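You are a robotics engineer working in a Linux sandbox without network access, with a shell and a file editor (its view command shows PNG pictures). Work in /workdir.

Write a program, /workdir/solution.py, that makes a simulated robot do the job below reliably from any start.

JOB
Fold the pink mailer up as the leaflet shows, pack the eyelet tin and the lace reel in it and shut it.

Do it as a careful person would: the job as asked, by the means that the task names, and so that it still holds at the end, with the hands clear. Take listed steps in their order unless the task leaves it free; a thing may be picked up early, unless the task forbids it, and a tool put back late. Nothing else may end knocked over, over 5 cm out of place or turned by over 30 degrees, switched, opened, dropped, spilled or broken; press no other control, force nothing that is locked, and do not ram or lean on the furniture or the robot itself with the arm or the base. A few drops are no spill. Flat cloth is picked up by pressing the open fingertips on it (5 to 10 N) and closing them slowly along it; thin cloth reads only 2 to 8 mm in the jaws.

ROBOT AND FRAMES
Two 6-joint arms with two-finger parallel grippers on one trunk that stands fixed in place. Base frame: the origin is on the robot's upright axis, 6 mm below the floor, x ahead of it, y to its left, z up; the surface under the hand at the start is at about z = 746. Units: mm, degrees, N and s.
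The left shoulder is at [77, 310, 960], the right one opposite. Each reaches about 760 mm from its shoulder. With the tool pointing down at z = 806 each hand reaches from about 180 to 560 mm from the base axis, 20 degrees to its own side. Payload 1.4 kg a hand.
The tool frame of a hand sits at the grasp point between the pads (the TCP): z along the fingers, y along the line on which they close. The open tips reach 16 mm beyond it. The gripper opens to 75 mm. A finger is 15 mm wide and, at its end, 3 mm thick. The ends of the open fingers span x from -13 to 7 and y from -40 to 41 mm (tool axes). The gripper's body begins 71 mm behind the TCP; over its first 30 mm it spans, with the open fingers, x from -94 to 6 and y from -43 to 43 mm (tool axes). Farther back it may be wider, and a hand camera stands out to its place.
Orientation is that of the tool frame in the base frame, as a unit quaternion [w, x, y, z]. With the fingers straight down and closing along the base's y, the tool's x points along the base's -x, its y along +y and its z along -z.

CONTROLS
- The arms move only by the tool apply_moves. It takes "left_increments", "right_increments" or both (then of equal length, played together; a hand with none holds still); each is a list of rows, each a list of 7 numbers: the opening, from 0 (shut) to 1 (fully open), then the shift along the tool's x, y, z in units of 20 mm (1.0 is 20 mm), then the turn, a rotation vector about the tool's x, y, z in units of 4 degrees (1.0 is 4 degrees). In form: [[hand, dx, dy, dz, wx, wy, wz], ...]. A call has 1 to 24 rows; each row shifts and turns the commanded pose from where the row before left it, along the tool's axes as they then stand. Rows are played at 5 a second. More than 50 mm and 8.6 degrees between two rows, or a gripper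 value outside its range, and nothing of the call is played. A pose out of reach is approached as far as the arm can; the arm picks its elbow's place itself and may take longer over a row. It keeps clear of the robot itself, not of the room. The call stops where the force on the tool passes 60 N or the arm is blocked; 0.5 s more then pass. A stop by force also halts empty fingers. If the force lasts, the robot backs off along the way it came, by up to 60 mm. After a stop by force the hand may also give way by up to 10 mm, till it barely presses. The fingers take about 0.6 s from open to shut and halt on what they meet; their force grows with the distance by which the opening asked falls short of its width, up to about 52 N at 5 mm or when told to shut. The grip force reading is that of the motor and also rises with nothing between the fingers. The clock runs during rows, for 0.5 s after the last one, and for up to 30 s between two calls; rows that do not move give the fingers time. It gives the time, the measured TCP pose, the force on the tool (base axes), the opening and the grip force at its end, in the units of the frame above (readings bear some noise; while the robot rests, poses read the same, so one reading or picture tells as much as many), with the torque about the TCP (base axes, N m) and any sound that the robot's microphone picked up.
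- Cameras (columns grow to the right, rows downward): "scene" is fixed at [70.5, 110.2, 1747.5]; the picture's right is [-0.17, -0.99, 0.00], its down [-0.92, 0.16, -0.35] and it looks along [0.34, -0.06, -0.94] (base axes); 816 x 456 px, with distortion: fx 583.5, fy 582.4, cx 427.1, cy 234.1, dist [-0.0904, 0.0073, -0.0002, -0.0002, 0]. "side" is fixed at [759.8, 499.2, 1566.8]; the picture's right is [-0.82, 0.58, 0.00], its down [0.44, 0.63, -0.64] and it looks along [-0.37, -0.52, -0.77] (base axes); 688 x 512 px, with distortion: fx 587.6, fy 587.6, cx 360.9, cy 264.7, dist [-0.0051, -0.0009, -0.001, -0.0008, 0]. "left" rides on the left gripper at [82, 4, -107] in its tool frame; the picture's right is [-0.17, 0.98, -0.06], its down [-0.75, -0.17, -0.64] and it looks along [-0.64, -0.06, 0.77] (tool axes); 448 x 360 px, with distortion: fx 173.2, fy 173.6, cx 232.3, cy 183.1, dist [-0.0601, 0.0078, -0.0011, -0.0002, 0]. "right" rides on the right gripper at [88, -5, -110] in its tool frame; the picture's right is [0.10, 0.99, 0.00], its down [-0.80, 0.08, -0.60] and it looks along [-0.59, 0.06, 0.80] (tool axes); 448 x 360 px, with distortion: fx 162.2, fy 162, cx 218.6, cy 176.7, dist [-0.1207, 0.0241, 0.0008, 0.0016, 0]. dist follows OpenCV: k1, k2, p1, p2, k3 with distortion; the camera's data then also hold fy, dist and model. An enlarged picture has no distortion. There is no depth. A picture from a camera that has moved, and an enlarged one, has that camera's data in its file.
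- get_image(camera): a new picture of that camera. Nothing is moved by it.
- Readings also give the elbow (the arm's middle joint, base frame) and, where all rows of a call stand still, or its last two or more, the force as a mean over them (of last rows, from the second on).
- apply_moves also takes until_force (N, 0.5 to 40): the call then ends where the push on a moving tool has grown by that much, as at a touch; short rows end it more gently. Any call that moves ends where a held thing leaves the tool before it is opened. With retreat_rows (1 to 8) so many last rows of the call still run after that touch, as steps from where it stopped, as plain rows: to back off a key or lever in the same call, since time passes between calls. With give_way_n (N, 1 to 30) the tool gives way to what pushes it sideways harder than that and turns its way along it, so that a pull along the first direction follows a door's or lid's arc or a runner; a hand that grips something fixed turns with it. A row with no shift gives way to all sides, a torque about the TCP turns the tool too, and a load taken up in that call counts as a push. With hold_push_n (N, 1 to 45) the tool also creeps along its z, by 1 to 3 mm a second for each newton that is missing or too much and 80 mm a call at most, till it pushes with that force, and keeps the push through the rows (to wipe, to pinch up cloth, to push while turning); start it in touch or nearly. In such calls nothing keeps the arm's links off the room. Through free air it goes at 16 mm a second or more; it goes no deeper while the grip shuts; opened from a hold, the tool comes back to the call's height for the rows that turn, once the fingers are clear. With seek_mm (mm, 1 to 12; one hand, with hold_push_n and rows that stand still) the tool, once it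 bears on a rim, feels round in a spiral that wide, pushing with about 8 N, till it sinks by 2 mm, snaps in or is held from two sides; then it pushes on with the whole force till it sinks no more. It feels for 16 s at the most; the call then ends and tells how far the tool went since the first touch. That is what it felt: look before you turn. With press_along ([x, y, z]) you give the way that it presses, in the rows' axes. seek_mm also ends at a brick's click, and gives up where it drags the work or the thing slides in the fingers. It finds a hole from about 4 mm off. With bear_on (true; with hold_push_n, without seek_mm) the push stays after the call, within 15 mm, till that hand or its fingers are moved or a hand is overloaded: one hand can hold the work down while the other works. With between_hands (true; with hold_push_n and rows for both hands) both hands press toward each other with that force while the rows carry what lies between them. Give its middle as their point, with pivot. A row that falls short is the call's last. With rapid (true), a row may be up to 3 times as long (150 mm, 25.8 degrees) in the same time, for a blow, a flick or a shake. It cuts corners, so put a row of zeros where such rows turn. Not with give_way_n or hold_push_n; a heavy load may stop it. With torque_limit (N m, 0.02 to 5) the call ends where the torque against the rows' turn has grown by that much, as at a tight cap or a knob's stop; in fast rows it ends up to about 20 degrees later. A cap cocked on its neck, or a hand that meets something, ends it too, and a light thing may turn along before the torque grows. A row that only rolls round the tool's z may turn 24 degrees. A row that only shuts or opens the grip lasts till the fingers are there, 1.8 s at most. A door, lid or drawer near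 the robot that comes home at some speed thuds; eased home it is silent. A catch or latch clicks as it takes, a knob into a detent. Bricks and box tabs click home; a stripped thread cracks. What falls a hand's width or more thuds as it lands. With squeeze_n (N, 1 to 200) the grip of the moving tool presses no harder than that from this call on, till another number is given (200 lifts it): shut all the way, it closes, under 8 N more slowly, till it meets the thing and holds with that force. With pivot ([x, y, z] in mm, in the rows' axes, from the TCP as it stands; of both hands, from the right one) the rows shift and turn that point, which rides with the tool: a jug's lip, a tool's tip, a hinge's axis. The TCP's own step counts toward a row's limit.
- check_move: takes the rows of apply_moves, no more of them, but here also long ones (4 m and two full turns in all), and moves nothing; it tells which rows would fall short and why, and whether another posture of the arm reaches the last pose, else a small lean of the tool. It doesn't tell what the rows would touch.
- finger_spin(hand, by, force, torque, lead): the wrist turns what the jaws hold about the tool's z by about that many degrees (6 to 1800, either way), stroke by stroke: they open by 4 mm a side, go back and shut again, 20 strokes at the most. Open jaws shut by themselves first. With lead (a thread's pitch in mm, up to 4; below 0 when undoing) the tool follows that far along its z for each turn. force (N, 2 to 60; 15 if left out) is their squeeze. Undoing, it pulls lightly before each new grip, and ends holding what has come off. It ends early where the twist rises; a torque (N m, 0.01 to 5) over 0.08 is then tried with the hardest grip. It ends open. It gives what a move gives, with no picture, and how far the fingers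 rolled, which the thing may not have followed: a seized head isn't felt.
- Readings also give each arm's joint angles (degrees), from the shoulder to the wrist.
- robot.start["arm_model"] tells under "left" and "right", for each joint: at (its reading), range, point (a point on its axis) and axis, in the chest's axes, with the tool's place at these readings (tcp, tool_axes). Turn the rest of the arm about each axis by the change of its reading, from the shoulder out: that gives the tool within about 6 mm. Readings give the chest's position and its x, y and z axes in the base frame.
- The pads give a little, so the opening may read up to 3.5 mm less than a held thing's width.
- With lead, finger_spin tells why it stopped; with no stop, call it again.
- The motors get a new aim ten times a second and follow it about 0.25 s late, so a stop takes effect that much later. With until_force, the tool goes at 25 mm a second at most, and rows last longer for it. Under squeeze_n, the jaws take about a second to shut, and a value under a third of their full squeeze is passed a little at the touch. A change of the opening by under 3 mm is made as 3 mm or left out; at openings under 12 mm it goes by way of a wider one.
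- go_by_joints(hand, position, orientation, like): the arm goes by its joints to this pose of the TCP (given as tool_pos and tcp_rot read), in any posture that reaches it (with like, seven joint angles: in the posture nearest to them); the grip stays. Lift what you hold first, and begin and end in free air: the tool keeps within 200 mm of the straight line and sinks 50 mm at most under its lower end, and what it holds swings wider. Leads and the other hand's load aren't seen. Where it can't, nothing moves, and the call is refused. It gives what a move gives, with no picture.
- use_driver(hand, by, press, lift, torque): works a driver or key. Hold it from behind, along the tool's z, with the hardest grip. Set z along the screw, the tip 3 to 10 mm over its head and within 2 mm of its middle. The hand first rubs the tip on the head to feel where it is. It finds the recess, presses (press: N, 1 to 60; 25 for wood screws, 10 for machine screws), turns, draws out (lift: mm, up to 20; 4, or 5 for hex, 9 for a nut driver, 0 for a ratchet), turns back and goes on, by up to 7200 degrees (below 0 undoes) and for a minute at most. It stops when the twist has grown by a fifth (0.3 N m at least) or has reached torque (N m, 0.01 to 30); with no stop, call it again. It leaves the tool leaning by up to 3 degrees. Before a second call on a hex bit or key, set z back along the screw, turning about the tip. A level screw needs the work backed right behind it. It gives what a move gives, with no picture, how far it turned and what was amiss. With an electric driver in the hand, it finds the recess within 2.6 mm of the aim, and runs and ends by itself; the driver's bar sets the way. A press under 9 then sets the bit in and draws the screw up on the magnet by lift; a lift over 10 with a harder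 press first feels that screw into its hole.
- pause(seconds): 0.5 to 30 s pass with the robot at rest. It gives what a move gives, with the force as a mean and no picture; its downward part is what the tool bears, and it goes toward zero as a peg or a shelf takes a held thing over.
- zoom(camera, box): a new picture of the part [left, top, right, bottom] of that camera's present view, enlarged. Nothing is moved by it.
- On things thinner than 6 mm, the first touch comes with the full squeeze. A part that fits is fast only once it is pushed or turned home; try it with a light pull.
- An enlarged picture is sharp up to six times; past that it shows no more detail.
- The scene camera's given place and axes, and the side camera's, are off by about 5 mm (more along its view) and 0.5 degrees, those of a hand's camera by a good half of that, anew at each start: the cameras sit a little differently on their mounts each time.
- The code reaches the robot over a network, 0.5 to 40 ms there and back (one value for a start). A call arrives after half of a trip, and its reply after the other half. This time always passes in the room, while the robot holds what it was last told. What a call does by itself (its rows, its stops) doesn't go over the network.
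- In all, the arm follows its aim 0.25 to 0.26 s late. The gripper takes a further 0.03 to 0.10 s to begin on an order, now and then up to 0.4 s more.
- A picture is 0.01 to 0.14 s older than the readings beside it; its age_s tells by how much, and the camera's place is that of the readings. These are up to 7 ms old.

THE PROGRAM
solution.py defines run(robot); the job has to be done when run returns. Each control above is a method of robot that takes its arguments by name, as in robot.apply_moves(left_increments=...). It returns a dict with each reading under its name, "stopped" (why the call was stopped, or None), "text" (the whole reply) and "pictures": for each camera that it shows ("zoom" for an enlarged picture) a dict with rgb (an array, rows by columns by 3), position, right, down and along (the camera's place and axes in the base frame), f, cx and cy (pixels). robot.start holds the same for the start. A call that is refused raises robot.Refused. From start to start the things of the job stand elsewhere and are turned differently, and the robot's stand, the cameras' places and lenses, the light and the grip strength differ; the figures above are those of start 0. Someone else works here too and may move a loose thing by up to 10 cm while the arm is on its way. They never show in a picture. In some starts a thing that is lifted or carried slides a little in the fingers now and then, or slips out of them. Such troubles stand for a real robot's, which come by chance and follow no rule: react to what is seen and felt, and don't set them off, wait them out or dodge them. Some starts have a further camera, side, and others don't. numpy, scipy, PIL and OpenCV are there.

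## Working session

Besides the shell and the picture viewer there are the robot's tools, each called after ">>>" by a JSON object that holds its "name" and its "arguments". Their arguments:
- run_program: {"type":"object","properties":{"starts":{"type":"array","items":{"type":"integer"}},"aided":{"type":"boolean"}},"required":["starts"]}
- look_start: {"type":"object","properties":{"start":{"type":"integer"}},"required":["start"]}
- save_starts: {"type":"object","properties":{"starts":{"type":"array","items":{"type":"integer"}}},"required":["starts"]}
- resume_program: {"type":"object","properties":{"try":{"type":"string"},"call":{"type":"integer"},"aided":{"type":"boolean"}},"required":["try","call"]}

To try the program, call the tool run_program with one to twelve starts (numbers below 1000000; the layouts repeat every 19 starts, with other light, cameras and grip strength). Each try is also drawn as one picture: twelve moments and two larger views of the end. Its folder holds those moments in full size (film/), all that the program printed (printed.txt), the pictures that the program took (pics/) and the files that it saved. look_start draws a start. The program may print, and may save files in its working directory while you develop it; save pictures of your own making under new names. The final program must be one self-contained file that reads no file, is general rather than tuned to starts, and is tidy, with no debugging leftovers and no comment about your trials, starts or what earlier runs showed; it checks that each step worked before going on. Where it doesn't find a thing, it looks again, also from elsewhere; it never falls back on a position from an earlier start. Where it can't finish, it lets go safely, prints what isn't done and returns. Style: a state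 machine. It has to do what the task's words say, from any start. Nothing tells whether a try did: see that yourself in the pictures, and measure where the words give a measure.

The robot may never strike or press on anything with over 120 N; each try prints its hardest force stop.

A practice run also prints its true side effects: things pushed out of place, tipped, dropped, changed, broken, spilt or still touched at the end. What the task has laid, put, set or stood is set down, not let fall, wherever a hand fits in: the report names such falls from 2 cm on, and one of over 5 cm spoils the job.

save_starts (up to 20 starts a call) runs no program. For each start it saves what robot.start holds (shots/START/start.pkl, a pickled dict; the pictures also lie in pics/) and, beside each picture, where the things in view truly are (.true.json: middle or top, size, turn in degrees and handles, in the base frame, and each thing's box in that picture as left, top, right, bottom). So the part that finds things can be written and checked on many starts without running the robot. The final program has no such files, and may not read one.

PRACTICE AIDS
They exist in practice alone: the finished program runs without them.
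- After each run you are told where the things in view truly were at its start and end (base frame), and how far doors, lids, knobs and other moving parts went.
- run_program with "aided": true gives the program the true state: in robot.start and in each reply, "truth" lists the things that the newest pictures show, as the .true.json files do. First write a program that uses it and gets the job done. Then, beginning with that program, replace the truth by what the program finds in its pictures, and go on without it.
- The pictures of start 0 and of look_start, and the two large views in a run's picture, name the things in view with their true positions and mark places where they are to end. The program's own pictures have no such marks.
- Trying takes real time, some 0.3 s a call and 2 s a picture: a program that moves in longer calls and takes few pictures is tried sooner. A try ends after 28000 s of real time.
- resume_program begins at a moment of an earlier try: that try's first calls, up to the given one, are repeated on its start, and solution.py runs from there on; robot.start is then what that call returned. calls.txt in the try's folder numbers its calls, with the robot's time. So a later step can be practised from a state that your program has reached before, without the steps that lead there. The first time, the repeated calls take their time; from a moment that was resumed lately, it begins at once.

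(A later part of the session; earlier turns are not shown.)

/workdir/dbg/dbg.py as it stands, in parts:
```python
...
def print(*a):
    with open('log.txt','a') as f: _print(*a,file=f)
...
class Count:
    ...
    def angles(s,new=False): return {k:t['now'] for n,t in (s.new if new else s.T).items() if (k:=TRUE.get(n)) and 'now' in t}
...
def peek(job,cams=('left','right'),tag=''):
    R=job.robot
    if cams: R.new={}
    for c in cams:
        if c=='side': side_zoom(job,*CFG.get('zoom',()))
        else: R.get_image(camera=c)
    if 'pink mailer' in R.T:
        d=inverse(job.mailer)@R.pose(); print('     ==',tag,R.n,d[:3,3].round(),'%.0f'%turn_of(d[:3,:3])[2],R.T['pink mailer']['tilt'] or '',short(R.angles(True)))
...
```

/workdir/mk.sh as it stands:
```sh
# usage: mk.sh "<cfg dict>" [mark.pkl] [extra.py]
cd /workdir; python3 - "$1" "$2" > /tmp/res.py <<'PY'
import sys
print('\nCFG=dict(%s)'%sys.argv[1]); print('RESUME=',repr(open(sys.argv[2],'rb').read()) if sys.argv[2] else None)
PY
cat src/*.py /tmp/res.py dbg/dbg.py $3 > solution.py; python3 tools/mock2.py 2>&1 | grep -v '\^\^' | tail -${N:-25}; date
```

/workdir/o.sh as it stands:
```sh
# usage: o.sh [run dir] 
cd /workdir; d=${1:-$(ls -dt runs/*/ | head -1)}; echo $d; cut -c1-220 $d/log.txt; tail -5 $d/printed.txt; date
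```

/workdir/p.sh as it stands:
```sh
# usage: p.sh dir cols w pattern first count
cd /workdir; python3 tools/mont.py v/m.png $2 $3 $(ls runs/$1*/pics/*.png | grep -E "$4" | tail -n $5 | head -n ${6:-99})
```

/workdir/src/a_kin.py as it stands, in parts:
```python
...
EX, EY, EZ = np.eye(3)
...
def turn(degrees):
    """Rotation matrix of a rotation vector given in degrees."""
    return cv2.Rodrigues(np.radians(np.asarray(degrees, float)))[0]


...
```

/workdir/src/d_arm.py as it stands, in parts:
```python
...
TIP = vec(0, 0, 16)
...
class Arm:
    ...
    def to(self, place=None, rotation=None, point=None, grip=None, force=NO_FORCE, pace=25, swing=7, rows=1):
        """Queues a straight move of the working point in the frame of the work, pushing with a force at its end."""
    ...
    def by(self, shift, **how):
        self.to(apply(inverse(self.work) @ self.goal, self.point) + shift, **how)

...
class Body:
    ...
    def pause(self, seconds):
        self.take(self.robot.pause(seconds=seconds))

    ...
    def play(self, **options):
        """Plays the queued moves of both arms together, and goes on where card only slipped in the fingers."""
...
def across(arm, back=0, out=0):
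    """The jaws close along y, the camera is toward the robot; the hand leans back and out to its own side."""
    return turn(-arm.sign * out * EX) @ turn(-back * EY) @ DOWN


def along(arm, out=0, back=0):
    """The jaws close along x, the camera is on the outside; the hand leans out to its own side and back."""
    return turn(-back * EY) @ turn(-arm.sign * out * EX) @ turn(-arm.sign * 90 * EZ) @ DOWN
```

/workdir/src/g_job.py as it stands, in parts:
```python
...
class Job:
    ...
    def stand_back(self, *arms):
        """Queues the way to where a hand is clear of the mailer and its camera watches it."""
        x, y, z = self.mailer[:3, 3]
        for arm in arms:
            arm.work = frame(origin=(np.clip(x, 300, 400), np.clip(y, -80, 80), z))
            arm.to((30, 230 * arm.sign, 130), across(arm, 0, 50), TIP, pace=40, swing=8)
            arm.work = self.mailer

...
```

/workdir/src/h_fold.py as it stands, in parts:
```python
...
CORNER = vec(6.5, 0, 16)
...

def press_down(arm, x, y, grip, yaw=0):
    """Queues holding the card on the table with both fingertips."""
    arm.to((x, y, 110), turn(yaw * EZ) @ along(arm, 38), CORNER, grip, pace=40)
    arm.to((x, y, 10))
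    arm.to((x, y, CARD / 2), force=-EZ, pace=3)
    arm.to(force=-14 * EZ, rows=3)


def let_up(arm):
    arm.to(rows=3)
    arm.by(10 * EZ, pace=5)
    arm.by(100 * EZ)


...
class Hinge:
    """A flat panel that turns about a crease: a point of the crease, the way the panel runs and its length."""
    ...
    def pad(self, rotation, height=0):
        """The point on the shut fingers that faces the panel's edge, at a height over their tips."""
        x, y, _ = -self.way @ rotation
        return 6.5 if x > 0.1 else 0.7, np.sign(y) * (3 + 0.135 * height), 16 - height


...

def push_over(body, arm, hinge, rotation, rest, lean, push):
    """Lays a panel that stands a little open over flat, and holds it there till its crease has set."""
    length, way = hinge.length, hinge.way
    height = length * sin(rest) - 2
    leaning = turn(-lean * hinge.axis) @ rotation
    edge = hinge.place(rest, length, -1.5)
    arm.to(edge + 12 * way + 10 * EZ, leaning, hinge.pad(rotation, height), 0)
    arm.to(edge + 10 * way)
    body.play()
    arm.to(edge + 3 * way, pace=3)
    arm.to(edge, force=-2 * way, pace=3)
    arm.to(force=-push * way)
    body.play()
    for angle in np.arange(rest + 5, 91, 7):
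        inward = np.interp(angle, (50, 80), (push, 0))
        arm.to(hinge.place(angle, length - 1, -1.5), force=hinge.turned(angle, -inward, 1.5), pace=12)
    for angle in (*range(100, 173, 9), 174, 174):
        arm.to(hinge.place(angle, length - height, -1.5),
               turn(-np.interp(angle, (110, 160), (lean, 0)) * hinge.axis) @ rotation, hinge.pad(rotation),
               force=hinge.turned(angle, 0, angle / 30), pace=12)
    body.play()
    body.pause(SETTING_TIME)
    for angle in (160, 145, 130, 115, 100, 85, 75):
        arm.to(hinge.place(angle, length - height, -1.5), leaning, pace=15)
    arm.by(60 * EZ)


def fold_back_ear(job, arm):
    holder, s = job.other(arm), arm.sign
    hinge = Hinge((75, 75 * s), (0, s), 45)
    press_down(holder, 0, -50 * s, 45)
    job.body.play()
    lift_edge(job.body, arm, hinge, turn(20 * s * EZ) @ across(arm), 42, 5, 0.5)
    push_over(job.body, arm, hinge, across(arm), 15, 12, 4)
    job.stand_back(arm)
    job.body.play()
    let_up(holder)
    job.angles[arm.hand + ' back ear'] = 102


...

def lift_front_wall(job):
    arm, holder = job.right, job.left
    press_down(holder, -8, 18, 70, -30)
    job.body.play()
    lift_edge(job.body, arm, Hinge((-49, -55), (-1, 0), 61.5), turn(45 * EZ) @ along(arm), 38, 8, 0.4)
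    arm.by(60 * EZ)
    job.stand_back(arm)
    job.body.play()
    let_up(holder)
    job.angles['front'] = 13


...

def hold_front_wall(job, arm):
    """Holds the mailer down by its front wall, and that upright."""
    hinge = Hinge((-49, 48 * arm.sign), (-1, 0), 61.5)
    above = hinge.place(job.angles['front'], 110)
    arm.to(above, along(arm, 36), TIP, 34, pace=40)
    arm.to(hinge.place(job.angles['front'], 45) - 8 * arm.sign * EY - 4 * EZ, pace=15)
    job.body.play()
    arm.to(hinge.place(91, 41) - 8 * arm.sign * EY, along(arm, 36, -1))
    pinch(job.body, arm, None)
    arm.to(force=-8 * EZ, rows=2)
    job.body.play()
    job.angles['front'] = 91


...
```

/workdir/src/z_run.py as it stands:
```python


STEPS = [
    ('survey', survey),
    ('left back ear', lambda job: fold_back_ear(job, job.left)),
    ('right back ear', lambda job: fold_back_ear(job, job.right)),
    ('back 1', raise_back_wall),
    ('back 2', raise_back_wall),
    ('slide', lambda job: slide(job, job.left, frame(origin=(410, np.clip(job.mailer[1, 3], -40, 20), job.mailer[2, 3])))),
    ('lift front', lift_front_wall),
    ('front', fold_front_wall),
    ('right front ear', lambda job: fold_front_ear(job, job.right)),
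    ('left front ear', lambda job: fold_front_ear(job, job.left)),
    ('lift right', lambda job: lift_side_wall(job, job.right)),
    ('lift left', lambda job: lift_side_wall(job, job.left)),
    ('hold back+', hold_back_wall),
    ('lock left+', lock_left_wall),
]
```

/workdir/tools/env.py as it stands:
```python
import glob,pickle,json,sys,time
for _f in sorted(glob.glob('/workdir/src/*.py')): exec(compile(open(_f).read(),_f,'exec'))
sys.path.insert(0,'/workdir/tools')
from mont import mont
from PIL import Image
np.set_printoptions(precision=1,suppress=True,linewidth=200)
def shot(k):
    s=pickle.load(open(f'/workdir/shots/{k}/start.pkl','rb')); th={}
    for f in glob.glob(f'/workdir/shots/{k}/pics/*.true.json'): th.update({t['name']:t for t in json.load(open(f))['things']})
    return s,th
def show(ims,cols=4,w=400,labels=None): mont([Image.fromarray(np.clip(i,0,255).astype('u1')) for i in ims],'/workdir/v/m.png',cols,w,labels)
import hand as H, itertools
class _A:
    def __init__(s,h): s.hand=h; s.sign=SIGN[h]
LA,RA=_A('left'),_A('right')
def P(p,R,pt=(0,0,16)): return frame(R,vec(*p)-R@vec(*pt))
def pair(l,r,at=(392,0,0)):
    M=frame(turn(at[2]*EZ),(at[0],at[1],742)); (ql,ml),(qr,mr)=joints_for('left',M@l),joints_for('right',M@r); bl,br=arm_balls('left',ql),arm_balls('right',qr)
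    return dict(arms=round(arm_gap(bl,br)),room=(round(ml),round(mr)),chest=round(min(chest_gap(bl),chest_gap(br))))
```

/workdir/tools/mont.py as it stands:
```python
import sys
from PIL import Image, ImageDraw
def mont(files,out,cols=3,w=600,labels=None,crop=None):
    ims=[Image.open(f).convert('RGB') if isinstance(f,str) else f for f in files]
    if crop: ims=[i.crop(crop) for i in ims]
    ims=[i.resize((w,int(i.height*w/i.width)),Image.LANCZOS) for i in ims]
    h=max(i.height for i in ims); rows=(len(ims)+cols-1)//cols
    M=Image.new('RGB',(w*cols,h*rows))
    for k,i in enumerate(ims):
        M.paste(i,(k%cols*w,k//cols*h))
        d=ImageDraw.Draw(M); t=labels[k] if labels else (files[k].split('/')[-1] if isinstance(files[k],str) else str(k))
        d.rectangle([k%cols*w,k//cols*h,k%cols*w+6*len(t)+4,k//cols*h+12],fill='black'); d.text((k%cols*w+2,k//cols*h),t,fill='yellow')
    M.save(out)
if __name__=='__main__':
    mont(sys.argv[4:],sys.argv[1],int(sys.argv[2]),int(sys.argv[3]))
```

```bash
cd /workdir && sh o.sh | paste - - | sed 's/back=.*rbe=[0-9]*//' | cut -c1-150
```

```text
runs/046_start0/	MARK 118 lift front t=219
  trial r goal [-108.5  -55.    -3. ] off [0.8 0.4 1.9] w 0.0	     ==  124 [0. 0. 0.] 0  
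  trial r goal [-108.5  -55.    -0.5] off [ 2.3 -0.   1.4] w 0.0	     ==  126 [0. 0. 0.] 0  
  trial r goal [-108.5  -55.     2.7] off [ 2.6 -0.1  0.6] w 0.0	     ==  128 [0. 0. 0.] 0  front=4 
  trial r goal [-108.1  -55.     6.8] off [17.3  8.   3.8] w 0.0	     ==  130 [0. 0. 0.] 0  
  trial r goal [-108.5  -68.    -3. ] off [ 3.1 -1.3  1.7] w 0.0	     ==  135 [1. 0. 0.] 0  
  trial r goal [-108.5  -68.    -0.5] off [ 3.4 -1.1  0.5] w 0.0	     ==  137 [1. 0. 0.] 0  
  trial r goal [-108.5  -68.     2.7] off [ 3.8 -1.  -0.8] w 0.0	     ==  139 [1. 0. 0.] 0  front=2 
  trial r goal [-108.1  -68.     6.8] off [ 4.2 -0.8 -0. ] w 0.0	     ==  141 [1. 0. 0.] 0  
  trial r goal [-107.5  -68.    10.9] off [28.6 12.8  8.5] w 0.0	     ==  143 [1. 0. 0.] 0  
     == look 148 [ 11. 121.   0.] 19  back=35 lbe=82	MARK 148 front t=253
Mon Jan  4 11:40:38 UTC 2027	
```

```bash
cd /workdir
cat > x/f2.py <<'E'
def pry(job,y,squeeze,press,top):
    arm=job.right; body=job.body; job.robot.trace=()
    sy=np.sign(along(arm)[0,1]); far=lambda w:(0.7,sy*(w/2+1.5),16)
    arm.to((-39.5,y,80),along(arm,0,4),far(75),75,pace=40); arm.to((-39.5,y,9)); body.play(squeeze_n=200)
    job.robot.trace=('right','side')
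    arm.to((-39.5,y,1.5),force=-EZ,pace=2); arm.to(force=-press*EZ,rows=3); body.play()
    arm.to((-39.5,y,1.5),point=far(70),grip=0,force=(1.5,0,-press),rows=4); body.play(squeeze_n=squeeze)
    for a in (3,10,20,top):
        arm.to(rotation=along(arm,0,-a),force=(1.5,0,-press),swing=3); body.play()
    arm.to(grip=75,force=(0,0,-press),rows=3); body.play(squeeze_n=200)
    job.robot.trace=()
    arm.to(rows=2); arm.by((-5,0,50),rotation=along(arm)); body.play()
def exp(job):
    pry(job,-45,7,15,30)
STEPS[6]=('lift front',exp)
E
N=8 sh mk.sh "last='lift front',zoom=(80,(-60,-40,20))" runs/045_start0/mark_118.pkl x/f2.py
```

```text
lift front
front
mock time 18
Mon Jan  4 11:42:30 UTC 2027
```

>>> {"name": "resume_program", "arguments": {"try": "045_start0", "call": 118, "aided": true}}

```text
start 0: the program ran to its end; ended at 239 s after 27 calls; force stops 0; side effects: none; picture: runs/047_start0/film.png
truly, at the start (base frame, mm): pink mailer middle [334.0, -16.0, 748.0], turned -101.0 degrees; eyelet tin middle [511.0, 215.0, 754.0], turned -42.0 degrees; pink mailer inside top [338.0, -17.0, 749.0], turned -101.0 degrees; lace reel middle [435.0, -224.0, 755.0], turned 5.0 degrees; spacer strip middle [227.0, 436.0, 759.0], turned 12.0 degrees; board rest middle [239.0, 494.0, 752.0], turned -6.0 degrees; spacer strip middle [240.0, 534.0, 759.0], turned -12.0 degrees; spacer strip middle [237.0, 389.0, 759.0], turned 12.0 degrees; pink mailer right inner wall middle [301.0, -189.0, 748.0], turned to -0.0 degrees (shut 90.0, open 0.0); pink mailer right wall top middle [307.0, -157.0, 748.0], turned to -0.0 degrees (shut 90.0, open 0.0); spacer strip middle [178.0, 485.0, 755.0], turned -26.0 degrees; pink mailer right back ear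 middle [393.0, -126.0, 748.0], turned to 0.0 degrees (shut 90.0, open 0.0); pink mailer right outer wall middle [314.0, -124.0, 748.0], turned to -0.0 degrees (shut 90.0, open 0.0); book back board middle [359.0, 513.0, 769.0], turned -78.0 degrees; spacer strip middle [197.0, 577.0, 756.0], turned 12.0 degrees; pink mailer right lid wing middle [472.0, -134.0, 748.0], turned to 0.0 degrees (shut 90.0, open 0.0)
truly, at the end (base frame, mm): pink mailer middle [412.0, -29.0, 748.0], turned -95.0 degrees; eyelet tin middle [511.0, 215.0, 754.0], turned -42.0 degrees; pink mailer inside top [416.0, -29.0, 749.0], turned -95.0 degrees; lace reel middle [463.0, -226.0, 755.0], turned 10.0 degrees; pink mailer left inner wall middle [427.0, 146.0, 748.0], turned to 0.0 degrees (shut 90.0, open 0.0); pink mailer right inner wall middle [396.0, -204.0, 748.0], turned to 0.0 degrees (shut 90.0, open 0.0); thumb nut middle [466.0, 308.0, 752.0], turned 102.0 degrees; pink mailer left wall top middle [424.0, 113.0, 748.0], turned to 0.0 degrees (shut 90.0, open 0.0); pink mailer right wall top middle [399.0, -171.0, 748.0], turned to 0.0 degrees (shut 90.0, open 0.0); book page middle [356.0, 318.0, 760.0], turned -78.0 degrees; thumb nut middle [421.0, 359.0, 752.0], turned 143.0 degrees; pink mailer left outer wall middle [421.0, 80.0, 748.0], turned to 0.1 degrees (shut 90.0, open 0.0); pink mailer right outer wall middle [402.0, -138.0, 748.0], turned to -0.0 degrees (shut 90.0, open 0.0); pink mailer right lid wing middle [540.0, -130.0, 811.0], turned to 0.0 degrees (shut 90.0, open 0.0); pink mailer right back ear middle [465.0, -109.0, 782.0], turned to 89.9 degrees (shut 90.0, open 0.0); board rest middle [316.0, 310.0, 751.0], turned -78.0 degrees
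truly, parts that move: pink mailer right inner wall turns from 90 (shut) to 0 (open) degrees: -0 at the start, -0 to -0 on the way, 0 at the end; pink mailer right wall top turns from 90 (shut) to 0 (open) degrees: -0 at the start, -0 to -0 on the way, 0 at the end; pink mailer right back ear turns from 90 (shut) to 0 (open) degrees: 0 at the start, 0 to 89.9 on the way, 89.9 at the end; pink mailer right outer wall turns from 90 (shut) to 0 (open) degrees: -0 at the start, -0 to 0.1 on the way, -0 at the end; pink mailer right lid wing turns from 90 (shut) to 0 (open) degrees: 0 at the start, 0 to 0 on the way, 0 at the end; pink mailer left inner wall turns from 90 (shut) to 0 (open) degrees: 0 at the start, 0 to 0 on the way, 0 at the end; pink mailer left wall top turns from 90 (shut) to 0 (open) degrees: 0 at the start, 0 to 0 on the way, 0 at the end; pink mailer left outer wall turns from 90 (shut) to 0 (open) degrees: 0 at the start, 0 to 0.1 on the way, 0.1 at the end
```

```bash
cd /workdir && sh o.sh; sh p.sh 047 4 330 "zoom|right" 16 14
```

```text
runs/047_start0/
MARK 118 lift front t=219
  pry r goal [-39.5 -45.    1.5] off [-4.4 -0.6 -1.5] w 74.6
     ==  122 [0. 0. 0.] 0  back=36 rbe=90
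  pry r goal [-39.5 -45.    1.5] off [-5.9 -1.1 -2.2] w 62.4
     ==  125 [-2. -0.  0.] 0  back=36 rbe=90
  pry r goal [-39.5 -45.    1.5] off [-4.8 -0.8 -2.6] w 62.4
     ==  128 [-2. -0.  0.] 0  front=6 back=36 rbe=90
  pry r goal [-39.5 -45.    1.5] off [-4.  -0.8 -3.3] w 62.1
     ==  131 [-2. -0.  0.] 0  front=13 back=36 rbe=90
  pry r goal [-39.5 -45.    1.5] off [-3.1 -0.8 -4.4] w 61.4
     ==  134 [-2. -0.  0.] 0  front=24 back=36 rbe=90
  pry r goal [-39.5 -45.    1.5] off [  5.1   1.2 -12.1] w 33.3
     ==  137 [-1.  1.  0.] 0  front=5 back=36 lbe=102 rbe=90
  pry r goal [-39.5 -45.    1.5] off [-11.2   0.5  -2.8] w 74.2
     ==  140 [-1.  1.  0.] 0  front=5 back=36 rbe=90
     == look 145 [ 2. -2.  0.] 0  rbe=90
MARK 145 front t=239
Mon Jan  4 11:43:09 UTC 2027
```

View /workdir/v/m.png

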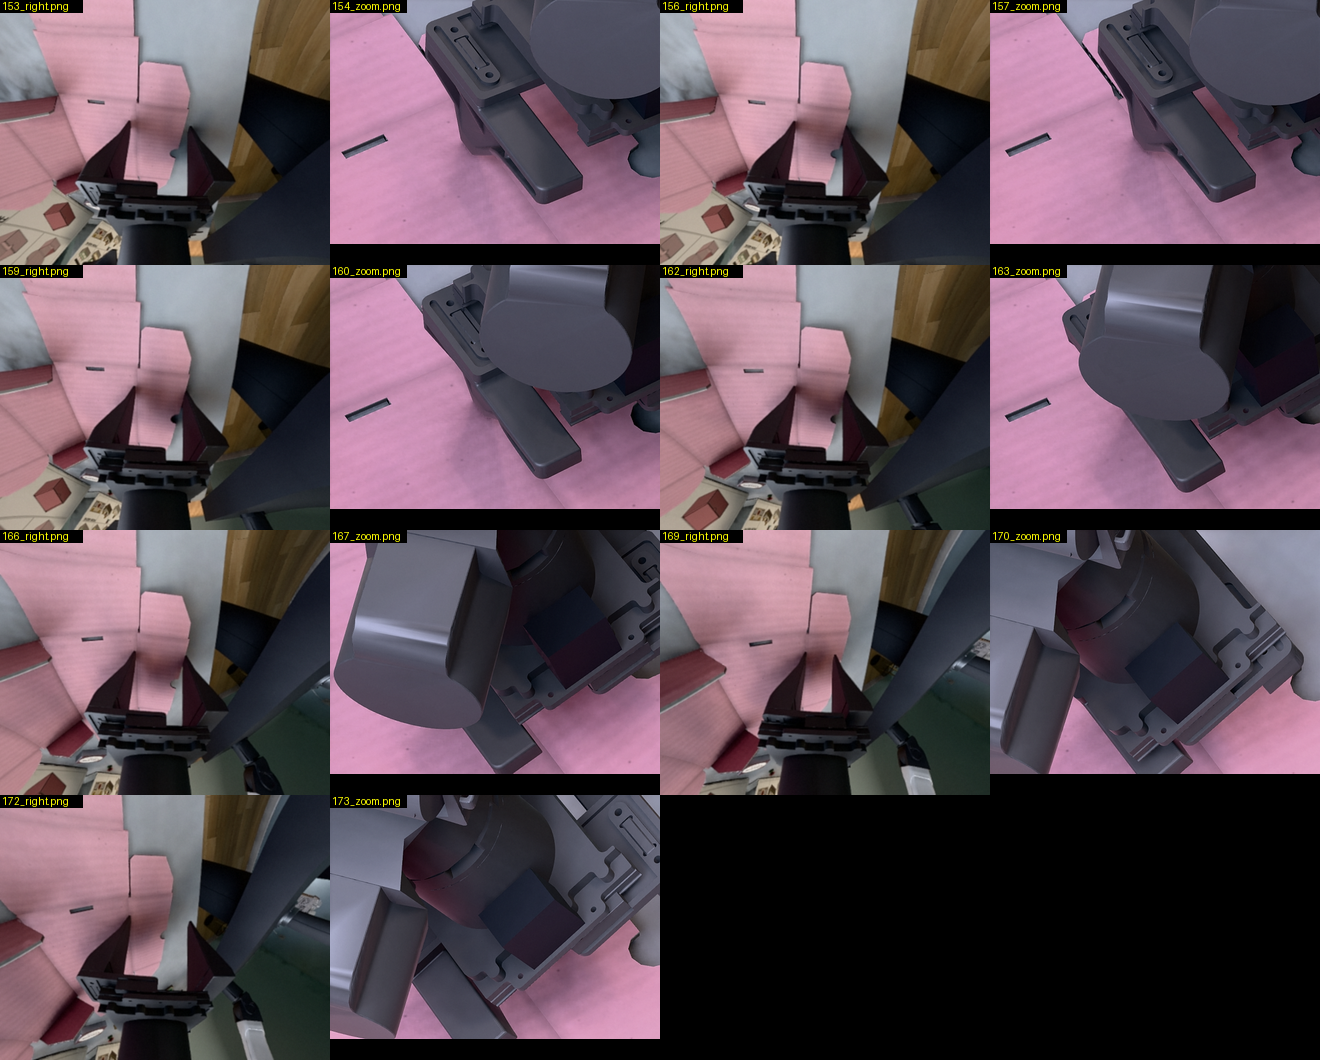

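```bash
cd /workdir && cat > x/f2.py <<'E'
def pry(job,y,squeeze,press,top):
    arm=job.right; body=job.body; job.robot.trace=()
    sy=np.sign(along(arm)[0,1]); far=lambda w:(0.7,sy*(w/2+1.5),16)
    arm.to((-39.5,y,80),along(arm,0,3),far(75),75,pace=40); arm.to((-39.5,y,9)); body.play(squeeze_n=200)
    job.robot.trace=('right',)
    arm.to((-39.5,y,1.5),force=-EZ,pace=2); arm.to(force=-press*EZ,rows=3); body.play()
    arm.to((-46,y,1.5),point=far(62),grip=0,force=(0,0,-press),rows=5); body.play(squeeze_n=squeeze)
    for a in (20,28,top):
        arm.to(rotation=along(arm,0,-a),force=(0,0,-press),swing=3); body.play()
    body.pause(3)
    arm.to(grip=75,force=(0,0,-press),rows=3); body.play(squeeze_n=200)
    job.robot.trace=()
    arm.to(rows=2); arm.by((0,0,60),rotation=along(arm)); body.play()
def exp(job):
    pry(job,-55,13,15,36)
STEPS[6]=('lift front',exp)
E
N=8 sh mk.sh "last='front',trace=['front']" runs/045_start0/mark_118.pkl x/f2.py
```

```text
lift front
front
right front ear
mock time 58
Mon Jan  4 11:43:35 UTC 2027
```

>>> {"name": "resume_program", "arguments": {"try": "045_start0", "call": 118, "aided": true}}

```text
start 0: the program ran to its end; ended at 280 s after 37 calls; force stops 0; side effects: none; picture: runs/048_start0/film.png
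truly, at the start (base frame, mm): pink mailer middle [334.0, -16.0, 748.0], turned -101.0 degrees; eyelet tin middle [511.0, 215.0, 754.0], turned -42.0 degrees; pink mailer inside top [338.0, -17.0, 749.0], turned -101.0 degrees; lace reel middle [435.0, -224.0, 755.0], turned 5.0 degrees; spacer strip middle [227.0, 436.0, 759.0], turned 12.0 degrees; board rest middle [239.0, 494.0, 752.0], turned -6.0 degrees; spacer strip middle [240.0, 534.0, 759.0], turned -12.0 degrees; spacer strip middle [237.0, 389.0, 759.0], turned 12.0 degrees; pink mailer right inner wall middle [301.0, -189.0, 748.0], turned to -0.0 degrees (shut 90.0, open 0.0); pink mailer right wall top middle [307.0, -157.0, 748.0], turned to -0.0 degrees (shut 90.0, open 0.0); spacer strip middle [178.0, 485.0, 755.0], turned -26.0 degrees; pink mailer right back ear middle [393.0, -126.0, 748.0], turned to 0.0 degrees (shut 90.0, open 0.0); pink mailer right outer wall middle [314.0, -124.0, 748.0], turned to -0.0 degrees (shut 90.0, open 0.0); book back board middle [359.0, 513.0, 769.0], turned -78.0 degrees; spacer strip middle [197.0, 577.0, 756.0], turned 12.0 degrees; pink mailer right lid wing middle [472.0, -134.0, 748.0], turned to 0.0 degrees (shut 90.0, open 0.0)
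truly, at the end (base frame, mm): pink mailer middle [409.0, -28.0, 748.0], turned -94.0 degrees; eyelet tin middle [511.0, 215.0, 754.0], turned -42.0 degrees; pink mailer inside top [413.0, -29.0, 749.0], turned -94.0 degrees; lace reel middle [461.0, -225.0, 755.0], turned 11.0 degrees; pink mailer left inner wall middle [422.0, 147.0, 748.0], turned to -0.0 degrees (shut 90.0, open 0.0); pink mailer right inner wall middle [395.0, -203.0, 748.0], turned to 0.0 degrees (shut 90.0, open 0.0); thumb nut middle [466.0, 308.0, 752.0], turned 102.0 degrees; pink mailer left wall top middle [420.0, 114.0, 748.0], turned to 0.2 degrees (shut 90.0, open 0.0); pink mailer right wall top middle [397.0, -171.0, 748.0], turned to 0.0 degrees (shut 90.0, open 0.0); book page middle [356.0, 318.0, 760.0], turned -78.0 degrees; pink mailer left outer wall middle [417.0, 80.0, 748.0], turned to -0.0 degrees (shut 90.0, open 0.0); pink mailer right outer wall middle [400.0, -137.0, 748.0], turned to 0.0 degrees (shut 90.0, open 0.0); pink mailer right lid wing middle [538.0, -128.0, 811.0], turned to 0.0 degrees (shut 90.0, open 0.0); pink mailer right back ear middle [463.0, -108.0, 782.0], turned to 89.9 degrees (shut 90.0, open 0.0); thumb nut middle [421.0, 359.0, 752.0], turned 143.0 degrees; board rest middle [316.0, 310.0, 751.0], turned -78.0 degrees
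truly, parts that move: pink mailer right inner wall turns from 90 (shut) to 0 (open) degrees: -0 at the start, -0 to -0 on the way, 0 at the end; pink mailer right wall top turns from 90 (shut) to 0 (open) degrees: -0 at the start, -0 to -0 on the way, 0 at the end; pink mailer right back ear turns from 90 (shut) to 0 (open) degrees: 0 at the start, 0 to 89.9 on the way, 89.9 at the end; pink mailer right outer wall turns from 90 (shut) to 0 (open) degrees: -0 at the start, -0 to 0.1 on the way, 0 at the end; pink mailer right lid wing turns from 90 (shut) to 0 (open) degrees: 0 at the start, 0 to 0 on the way, 0 at the end; pink mailer left inner wall turns from 90 (shut) to 0 (open) degrees: 0 at the start, 0 to 0 on the way, -0 at the end; pink mailer left wall top turns from 90 (shut) to 0 (open) degrees: 0 at the start, 0 to 0.2 on the way, 0.2 at the end; pink mailer left outer wall turns from 90 (shut) to 0 (open) degrees: 0 at the start, 0 to 0.1 on the way, -0 at the end
```

```bash
cd /workdir && sh o.sh
```

```text
runs/048_start0/
MARK 118 lift front t=219
  pry r goal [-39.5 -55.    1.5] off [-4.5 -1.1 -2.5] w 74.9
     ==  121 [0. 0. 0.] 0  back=36 rbe=90
  pry r goal [-46.  -55.    1.5] off [-4.9 -1.4 -2.2] w 62.7
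     ==  123 [-3. -0.  0.] 0  back=36 rbe=90
  pry r goal [-46.  -55.    1.5] off [ 0.3 -0.4 -6. ] w 44.2
     ==  125 [-5.  1.  0.] 0  back=36 rbe=90
  pry r goal [-46.  -55.    1.5] off [  4.3   0.5 -11.7] w 24.0
     ==  127 [-9.  0.  0.] -1  back=36 lbe=102 rbe=90
  pry r goal [-46.  -55.    1.5] off [  7.4   2.2 -20.8] w 0.0
     ==  129 [-14.   1.   0.] -2  back=36 lbe=102 rbe=90
  pry r goal [-46.  -55.    1.5] off [-14.9  -1.3  -0.3] w 73.9
     ==  132 [-8. -1.  0.] 0  back=36 rbe=90
     == look 137 [-2. -1.  0.] 0  rbe=90
MARK 137 front t=242
  fold_front_w l goal [ -5.  140.    1.5] off [ 0.6  4.3 -1.7] w 69.8
     ==  140 [0. 0. 0.] 0  back=36 lbe=102
  push_over r goal [-120.5  -30.    -1.3] off [ 1.1 -0.5  2.1] w 0.0
     ==  142 [0. 0. 0.] 0  back=36 lbe=102 rbe=90
  push_over r goal [-110.5  -30.    -1.3] off [11.8  5.   3.3] w 0.0
     ==  144 [0. 0. 0.] 0  back=36 lbe=102 rbe=90
  push_over r goal [ 13.8 -30.    8.1] off [-1.3 -1.7 -7.5] w 0.0
     ==  146 [1. 0. 0.] 0  back=36 lbe=102 rbe=90
  fold_front_w r goal [  38.8 -227.6  130. ] off [-0.9 -0.6  0.9] w 0.0
     ==  150 [1. 0. 0.] 0  back=36 lbe=102
     == look 155 [1. 0. 0.] 1  rbe=90
MARK 155 right front ear t=280
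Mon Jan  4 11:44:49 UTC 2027
```

```bash
cd /workdir && cat > x/f2.py <<'E'
def pry(job,y,squeeze,press,top):
    arm=job.right; body=job.body; job.robot.trace=()
    sy=np.sign(along(arm)[0,1]); far=lambda w:(0.7,sy*(w/2+1.5),16)
    arm.to((-77.5,y,80),along(arm,0,3),TIP,75,pace=40); arm.to((-77.5,y,8)); body.play(squeeze_n=200)
    job.robot.trace=('right',)
    arm.to((-77.5,y,0),force=-EZ,pace=2); arm.to(force=-16*EZ,rows=3); body.play()
    arm.to((-75.5,y,0),grip=0,force=(0,0,-16),rows=4); body.play(squeeze_n=squeeze)
    arm.to(point=far(arm.width+2),force=(0,0,-press))
    arm.to(rotation=along(arm,0,-top),force=(1,0,-press),swing=6); body.play()
    body.pause(3); peek(job,('right',))
    arm.to(grip=75,force=(0,0,-press),rows=3); body.play(squeeze_n=200)
    job.robot.trace=()
    arm.to(rows=2); arm.by((0,0,60),rotation=along(arm)); body.play()
def exp(job):
    pry(job,-55,7,15,36)
STEPS[6]=('lift front',exp)
E
N=8 sh mk.sh "last='front',trace=['front']" runs/045_start0/mark_118.pkl x/f2.py
```

```text
lift front
  warn [('exp', 1115), ('pry', 1111)] {'r base': -1}
  warn [('exp', 1115), ('pry', 1113)] {'r base': -1}
front
right front ear
mock time 56
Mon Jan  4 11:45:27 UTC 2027
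```

>>> {"name": "resume_program", "arguments": {"try": "045_start0", "call": 118, "aided": true}}

```text
start 0: the program ran to its end; ended at 277 s after 34 calls; force stops 0; side effects: none; picture: runs/049_start0/film.png
truly, at the start (base frame, mm): pink mailer middle [334.0, -16.0, 748.0], turned -101.0 degrees; eyelet tin middle [511.0, 215.0, 754.0], turned -42.0 degrees; pink mailer inside top [338.0, -17.0, 749.0], turned -101.0 degrees; lace reel middle [435.0, -224.0, 755.0], turned 5.0 degrees; spacer strip middle [227.0, 436.0, 759.0], turned 12.0 degrees; board rest middle [239.0, 494.0, 752.0], turned -6.0 degrees; spacer strip middle [240.0, 534.0, 759.0], turned -12.0 degrees; spacer strip middle [237.0, 389.0, 759.0], turned 12.0 degrees; pink mailer right inner wall middle [301.0, -189.0, 748.0], turned to -0.0 degrees (shut 90.0, open 0.0); pink mailer right wall top middle [307.0, -157.0, 748.0], turned to -0.0 degrees (shut 90.0, open 0.0); spacer strip middle [178.0, 485.0, 755.0], turned -26.0 degrees; pink mailer right back ear middle [393.0, -126.0, 748.0], turned to 0.0 degrees (shut 90.0, open 0.0); pink mailer right outer wall middle [314.0, -124.0, 748.0], turned to -0.0 degrees (shut 90.0, open 0.0); book back board middle [359.0, 513.0, 769.0], turned -78.0 degrees; spacer strip middle [197.0, 577.0, 756.0], turned 12.0 degrees; pink mailer right lid wing middle [472.0, -134.0, 748.0], turned to 0.0 degrees (shut 90.0, open 0.0)
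truly, at the end (base frame, mm): pink mailer middle [454.0, -27.0, 757.0], turned -78.0 degrees; eyelet tin middle [511.0, 215.0, 754.0], turned -42.0 degrees; pink mailer inside top [458.0, -26.0, 758.0], turned -78.0 degrees; lace reel middle [473.0, -226.0, 755.0], turned 12.0 degrees; pink mailer left inner wall middle [418.0, 145.0, 758.0], turned to 0.4 degrees (shut 90.0, open 0.0); pink mailer right inner wall middle [490.0, -199.0, 764.0], turned to 1.8 degrees (shut 90.0, open 0.0); pink mailer left wall top middle [425.0, 113.0, 758.0], turned to -0.1 degrees (shut 90.0, open 0.0); thumb nut middle [466.0, 308.0, 752.0], turned 102.0 degrees; pink mailer right wall top middle [483.0, -167.0, 760.0], turned to 2.2 degrees (shut 90.0, open 0.0); pink mailer right front ear middle [399.0, -137.0, 775.0], turned to 0.0 degrees (shut 90.0, open 0.0); book page middle [356.0, 318.0, 760.0], turned -78.0 degrees; pink mailer left outer wall middle [432.0, 80.0, 757.0], turned to 0.6 degrees (shut 90.0, open 0.0); pink mailer right outer wall middle [476.0, -134.0, 758.0], turned to 3.0 degrees (shut 90.0, open 0.0); thumb nut middle [421.0, 359.0, 752.0], turned 143.0 degrees; board rest middle [316.0, 310.0, 751.0], turned -78.0 degrees; pink mailer left back ear middle [504.0, 55.0, 779.0], turned to 102.1 degrees (shut 90.0, open 0.0)
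truly, parts that move: pink mailer right inner wall turns from 90 (shut) to 0 (open) degrees: -0 at the start, -0 to 1.8 on the way, 1.8 at the end; pink mailer right wall top turns from 90 (shut) to 0 (open) degrees: -0 at the start, -0 to 2.6 on the way, 2.2 at the end; pink mailer right back ear turns from 90 (shut) to 0 (open) degrees: 0 at the start, 0 to 89.9 on the way, 89.9 at the end; pink mailer right outer wall turns from 90 (shut) to 0 (open) degrees: -0 at the start, -0 to 9.1 on the way, 3 at the end; pink mailer right lid wing turns from 90 (shut) to 0 (open) degrees: 0 at the start, 0 to 0 on the way, 0 at the end; pink mailer left inner wall turns from 90 (shut) to 0 (open) degrees: 0 at the start, 0 to 0.5 on the way, 0.4 at the end; pink mailer left wall top turns from 90 (shut) to 0 (open) degrees: 0 at the start, -0.4 to 0.2 on the way, -0.1 at the end; pink mailer left outer wall turns from 90 (shut) to 0 (open) degrees: 0 at the start, 0 to 1.7 on the way, 0.6 at the end
```

```bash
cd /workdir && sh o.sh
```

```text
runs/049_start0/
MARK 118 lift front t=219
  pry r goal [-77.5 -55.   -0. ] off [-2.3  0.3 -1.8] w 74.6
     ==  121 [0. 0. 0.] 0  back=36 rbe=90
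  pry r goal [-75.5 -55.   -0. ] off [-4.4 -0.  -2. ] w 65.6
     ==  123 [-2. -0.  0.] 0  back=36 rbe=90
  pry r goal [-40.2 -55.7   1.8] off [  5.    1.9 -10.1] w 44.8
     ==  125 [-1.  1.  0.] 0  front=8 back=36 lbe=102 rbe=90
     ==  127 [-3.  2.  0.] -1  front=8 back=36 lbe=102 rbe=90
  pry r goal [-40.2 -55.7   1.8] off [-12.    2.7  -2.5] w 73.9
     ==  129 [-2.  1.  0.] -1  front=8 back=36 rbe=90
     == look 134 [ 0. -3.  0.] 0  rbe=90
MARK 134 front t=239
  fold_front_w l goal [ -5.  140.    1.5] off [-0.3  3.6 -2.1] w 69.8
     ==  137 [0. 0. 0.] 0  front=8 back=36 lbe=102 rbe=90
  push_over r goal [-120.1  -30.     7.1] off [ 3.1 -0.2  1.2] w 0.0
     ==  139 [0. 0. 0.] 0  front=8 back=36 lbe=102 rbe=90
  push_over r goal [-110.1  -30.     7.1] off [3.5 1.  2.1] w 0.0
     ==  141 [1. 0. 0.] 0  front=8 back=36 lbe=102 rbe=90
  push_over r goal [  5.5 -30.    7.2] off [ 0.2 -1.2 -6. ] w 0.0
     ==  143 [47.  5.  0.] 16  front=7 back=35 lbe=102 rbe=90 ro=9 rt=3
  fold_front_w r goal [  36.8 -227.8  130. ] off [-0.7 -0.4 -0.1] w 0.0
     ==  147 [47.  5.  3.] 16 2 front=7 back=35 lbe=102 lo=2 ro=4 rt=2 ri=2
     == look 152 [44.  7.  9.] 17 11 lbe=102 ro=3 rt=2 ri=2
MARK 152 right front ear t=277
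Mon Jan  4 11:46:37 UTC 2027
```

```bash
cd /workdir
cat tools/t7.py; python3 tools/t7.py
```

```text
from flatfit import *
import json
from mont import mont
from PIL import Image
ims=[]
for k in range(19):
    s=pickle.load(open(f'shots/{k}/start.pkl','rb')); th={}
    for c in ('left','right','side','scene'):
        try: th.update({t['name']:t for t in json.load(open(f'shots/{k}/pics/000_{c}.true.json'))['things']})
        except Exception as e: pass
    m=th['pink mailer']; z=m['centre'][2]; c=s['pictures']['scene']
    X,Y=np.meshgrid(np.arange(900,50,-3.),np.arange(520,-520,-3.),indexing='ij')
    u=proj(c,apply(inverse(campose(c)),np.stack([X,Y,X*0+z],-1))).astype('f4'); im=cv2.remap(c['rgb'],u[...,0],u[...,1],1)
    cv2.line(im,(0,243),(400,243),(255,255,0)); cv2.drawMarker(im,(173,167),(0,255,0)); ims.append(Image.fromarray(im))
    M=frame(turn(EZ*(m['yaw']+90)),m['centre'])
    print(k,m['centre'][:2],m['yaw']+90,*[apply(inverse(M),th[n]['centre'])[:2].round() if n in th else None for n in ('eyelet tin','lace reel')])
mont(ims,'v/m.png',5,347)
0 [334.0, -16.0] -11.0 [130. 261.] [ 139. -185.]
1 [266.0, 50.0] -3.0 [ 90. 278.] [ 138. -232.]
2 [381.0, -137.0] -7.0 [112. 200.] [  70. -192.]
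3 [363.0, -92.0] -1.0 [225. 194.] [ 236. -264.]
4 [436.0, -11.0] 9.0 [296. 264.] [ 152. -192.]
5 [234.0, 114.0] 0.0 [136. 204.] [245. -92.]
6 [429.0, 142.0] 13.0 [ 133. -169.] [161. 212.]
7 [268.0, -76.0] -38.0 [ 15. 302.] [ 130. -227.]
8 [369.0, 134.0] 21.0 [ 142. -192.] [128. 204.]
9 [330.0, -178.0] -17.0 [131. 199.] [ 228. -168.]
10 [471.0, 31.0] 4.0 [206. 247.] [ 150. -199.]
11 [421.0, -40.0] -13.0 [ 124. -188.] [200. 221.]
12 [338.0, -62.0] -44.0 [ 96. 265.] [ 130. -195.]
13 [290.0, 125.0] -1.0 [ 135. -262.] [118. 207.]
14 [324.0, 67.0] -6.0 [ 178. -269.] [149. 206.]
15 [438.0, 26.0] -51.0 [ 91. 217.] [ 119. -160.]
16 [435.0, -28.0] 17.0 [253. 186.] [ 129. -207.]
17 [390.0, 85.0] -5.0 [186. 162.] [ 125. -274.]
18 [304.0, 71.0] -35.0 [109. 228.] [ 267. -262.]
```

View /workdir/v/m.png

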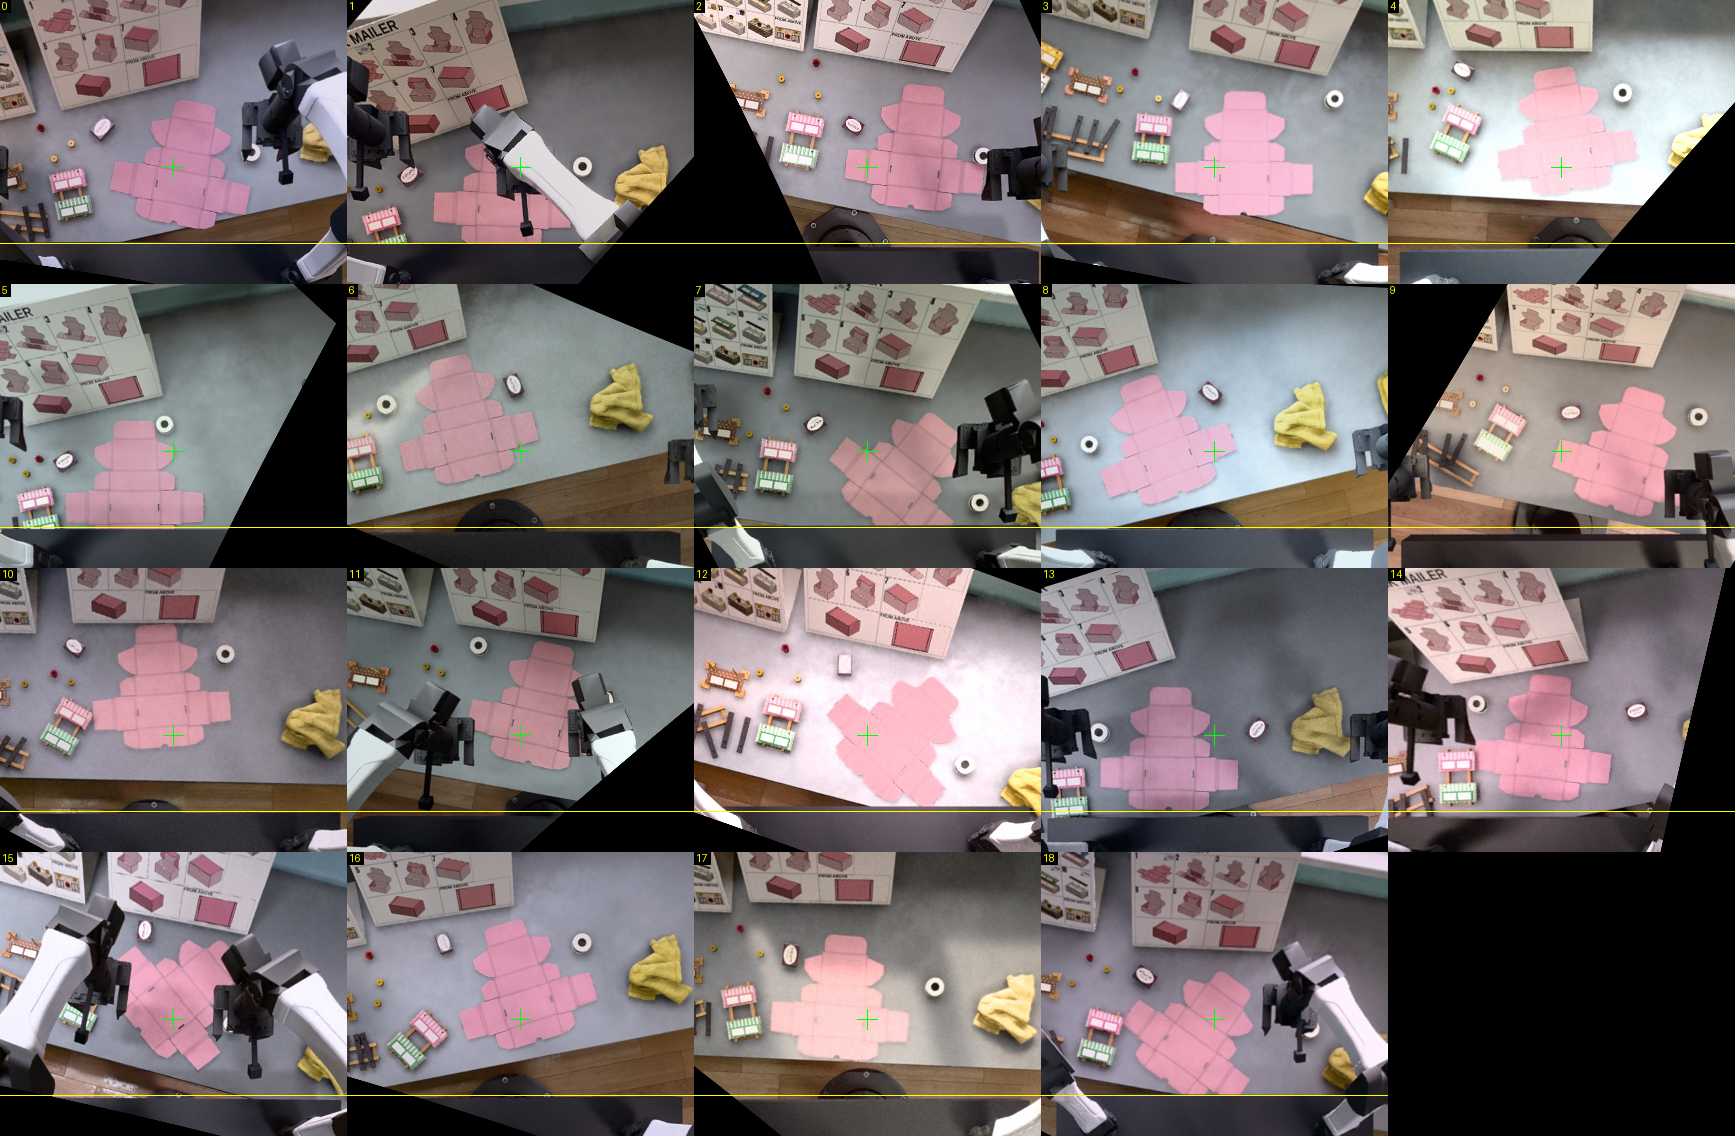

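```bash
cd /workdir && python3 - <<'E'
p='src/h_fold.py'; s=open(p).read()
a=s.index("def lift_front_wall"); b=s.index("def hold_front_wall")
s=s[:a]+'''def pry_front_wall(job):
    """One fingertip pins the base, the other pad takes the front wall's edge, and the hand rocks forward."""
    body, arm, start = job.body, job.right, job.angles['front']
    arm.to((-77, -50, 80), along(arm, 0, 3), TIP, 75, pace=40)
    arm.to((-77, -50, 8))
    body.play(squeeze_n=200)
    arm.to((-76, -50, 0), force=-EZ, pace=2)
    arm.to(force=-16 * EZ, rows=3)
    body.play()
    arm.to((-74, -50, 0), grip=0, force=-16 * EZ, rows=4)
    body.play(squeeze_n=7)
    arm.to(point=(0.7, -arm.sign * (arm.width / 2 + 2.5), 16), force=-15 * EZ)
    for angle in (20, 26, 32, 38, 44):
        arm.to(rotation=along(arm, 0, start - angle), force=(1, 0, -15), swing=6)
        body.play()
    body.pause(2)
    arm.to(grip=75, force=-15 * EZ, rows=2)
    arm.to(rotation=along(arm, 0, -10), force=-10 * EZ)
    body.play(squeeze_n=200)
    let_up(arm)
    job.angles['front'] = 18


def fold_front_wall(job):
    arm, holder = job.right, job.left
    press_down(holder, 32, 10, 18, along(holder, 40, -8))
    job.body.play()
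    arm.to((-115, -30, 90), along(arm, 35), CORNER, 0, pace=40)
    push_over(job.body, arm, Hinge((-49, -30), (-1, 0), 61.5), along(arm, 35), job.angles['front'], (10, 28), 3)
    job.stand_back(arm)
    job.body.play()
    let_up(holder)
    job.angles['front'] = 100


'''+s[b:]
s=s.replace("def press_down(arm, x, y, grip, yaw=0):","def press_down(arm, x, y, grip, rotation=None):")
s=s.replace("turn(yaw * EZ) @ along(arm, 38), CORNER","along(arm, 38) if rotation is None else rotation, CORNER")
s=s.replace("def push_over(body, arm, hinge, rotation, rest, lean, push):","def push_over(body, arm, hinge, rotation, rest, leans, push):")
s=s.replace("leaning = turn(-lean * hinge.axis) @ rotation","leaning = turn(-leans[0] * hinge.axis) @ rotation")
s=s.replace("np.interp(angle, (110, 160), (lean, 0))","np.interp(angle, (90, 150), leans)")
s=s.replace("across(arm), 15, 12, 4)","across(arm), 15, (12, 0), 4)")
s=s.replace("return 6.5 if x > 0.1 else 0.7,","return 6.5 if max(x, -rotation[2, 0]) > 0.1 else 0.7,")
open(p,'w').write(s)
p='src/z_run.py'; s=open(p).read()
s=s.replace("(410,","(360,").replace("lift_front_wall","pry_front_wall")
open(p,'w').write(s)
E
python3 -c "
import sys; sys.path.insert(0,'tools')
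from env import *
print(along(RA),along(LA))"
N=28 sh mk.sh "trace=['lift front','front']" runs/045_start0/mark_110.pkl
```

```text
[[-0. -1.  0.]
 [-1.  0.  0.]
 [ 0.  0. -1.]] [[-0.  1.  0.]
 [ 1.  0.  0.]
 [ 0.  0. -1.]]
  warn [('fold_front_wall', 888)] {'arms': 3}
  warn [('look', 661)] {'l left back ear': 2}
right front ear
  warn [('fold_front_ear', 939), ('hold_front_wall', 901), ('pinch', 706)] {'l front': 1}
  warn [('fold_front_ear', 939), ('hold_front_wall', 903)] {'l front': 1}
  warn [('fold_front_ear', 940), ('sweep_flat', 922)] {'r right front ear': -1}
  warn [('fold_front_ear', 940), ('sweep_flat', 928)] {'r front': -1, 'r right front ear': -1}
left front ear
  warn [('fold_front_ear', 939), ('hold_front_wall', 901), ('pinch', 706)] {'r front': -1}
  warn [('fold_front_ear', 939), ('hold_front_wall', 903)] {'r front': -1}
  warn [('fold_front_ear', 940), ('sweep_flat', 922)] {'l left front ear': -1}
  warn [('fold_front_ear', 940), ('sweep_flat', 928)] {'l front': -1, 'l left front ear': -1}
lift right
  warn [('lift_side_wall', 949), ('hold_front_wall', 901), ('pinch', 706)] {'l front': -1}
  warn [('lift_side_wall', 949), ('hold_front_wall', 903)] {'l front': -1}
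lift left
  warn [('lift_side_wall', 949), ('hold_front_wall', 901), ('pinch', 706)] {'r front': -1}
  warn [('lift_side_wall', 949), ('hold_front_wall', 903)] {'r front': -1}
hold back+
lock left+
  warn [('lock_left_wall', 1001), ('roll_side_wall', 986)] {'l left front ear': 1}
  warn [('lock_left_wall', 1001), ('roll_side_wall', 988)] {'l left front ear': -1}
  warn [('lock_left_wall', 1001), ('roll_side_wall', 991)] {'l left front ear': -1}
  warn [('lock_left_wall', 1001), ('roll_side_wall', 991)] {'l left front ear': -1}
  warn [('lock_left_wall', 1001), ('roll_side_wall', 991)] {'l left front ear': -1, 'l chest': 2}
  warn [('lock_left_wall', 1003)] {'l left front ear': -1, 'l left outer': 1, 'l left top': -1, 'l left inner': 2}
end
mock time 229
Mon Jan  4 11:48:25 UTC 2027
```

```bash
cd /workdir && sed -i 's/(0.7, -arm.sign \* (arm.width/(0.7, arm.sign * (arm.width/' src/h_fold.py; N=28 sh mk.sh "trace=['lift front','front'],last='front'" runs/045_start0/mark_110.pkl
```

```text
slide
lift front
  warn [('pry_front_wall', 876)] {'r base': -1, 'r low': -8}
front
  warn [('fold_front_wall', 884)] {'l left back ear': 2}
  warn [('fold_front_wall', 886), ('push_over', 771)] {'r chest': -1}
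  warn [('fold_front_wall', 888)] {'arms': 3}
  warn [('look', 661)] {'l left back ear': 2}
right front ear
mock time 70
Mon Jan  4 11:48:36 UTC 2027
```

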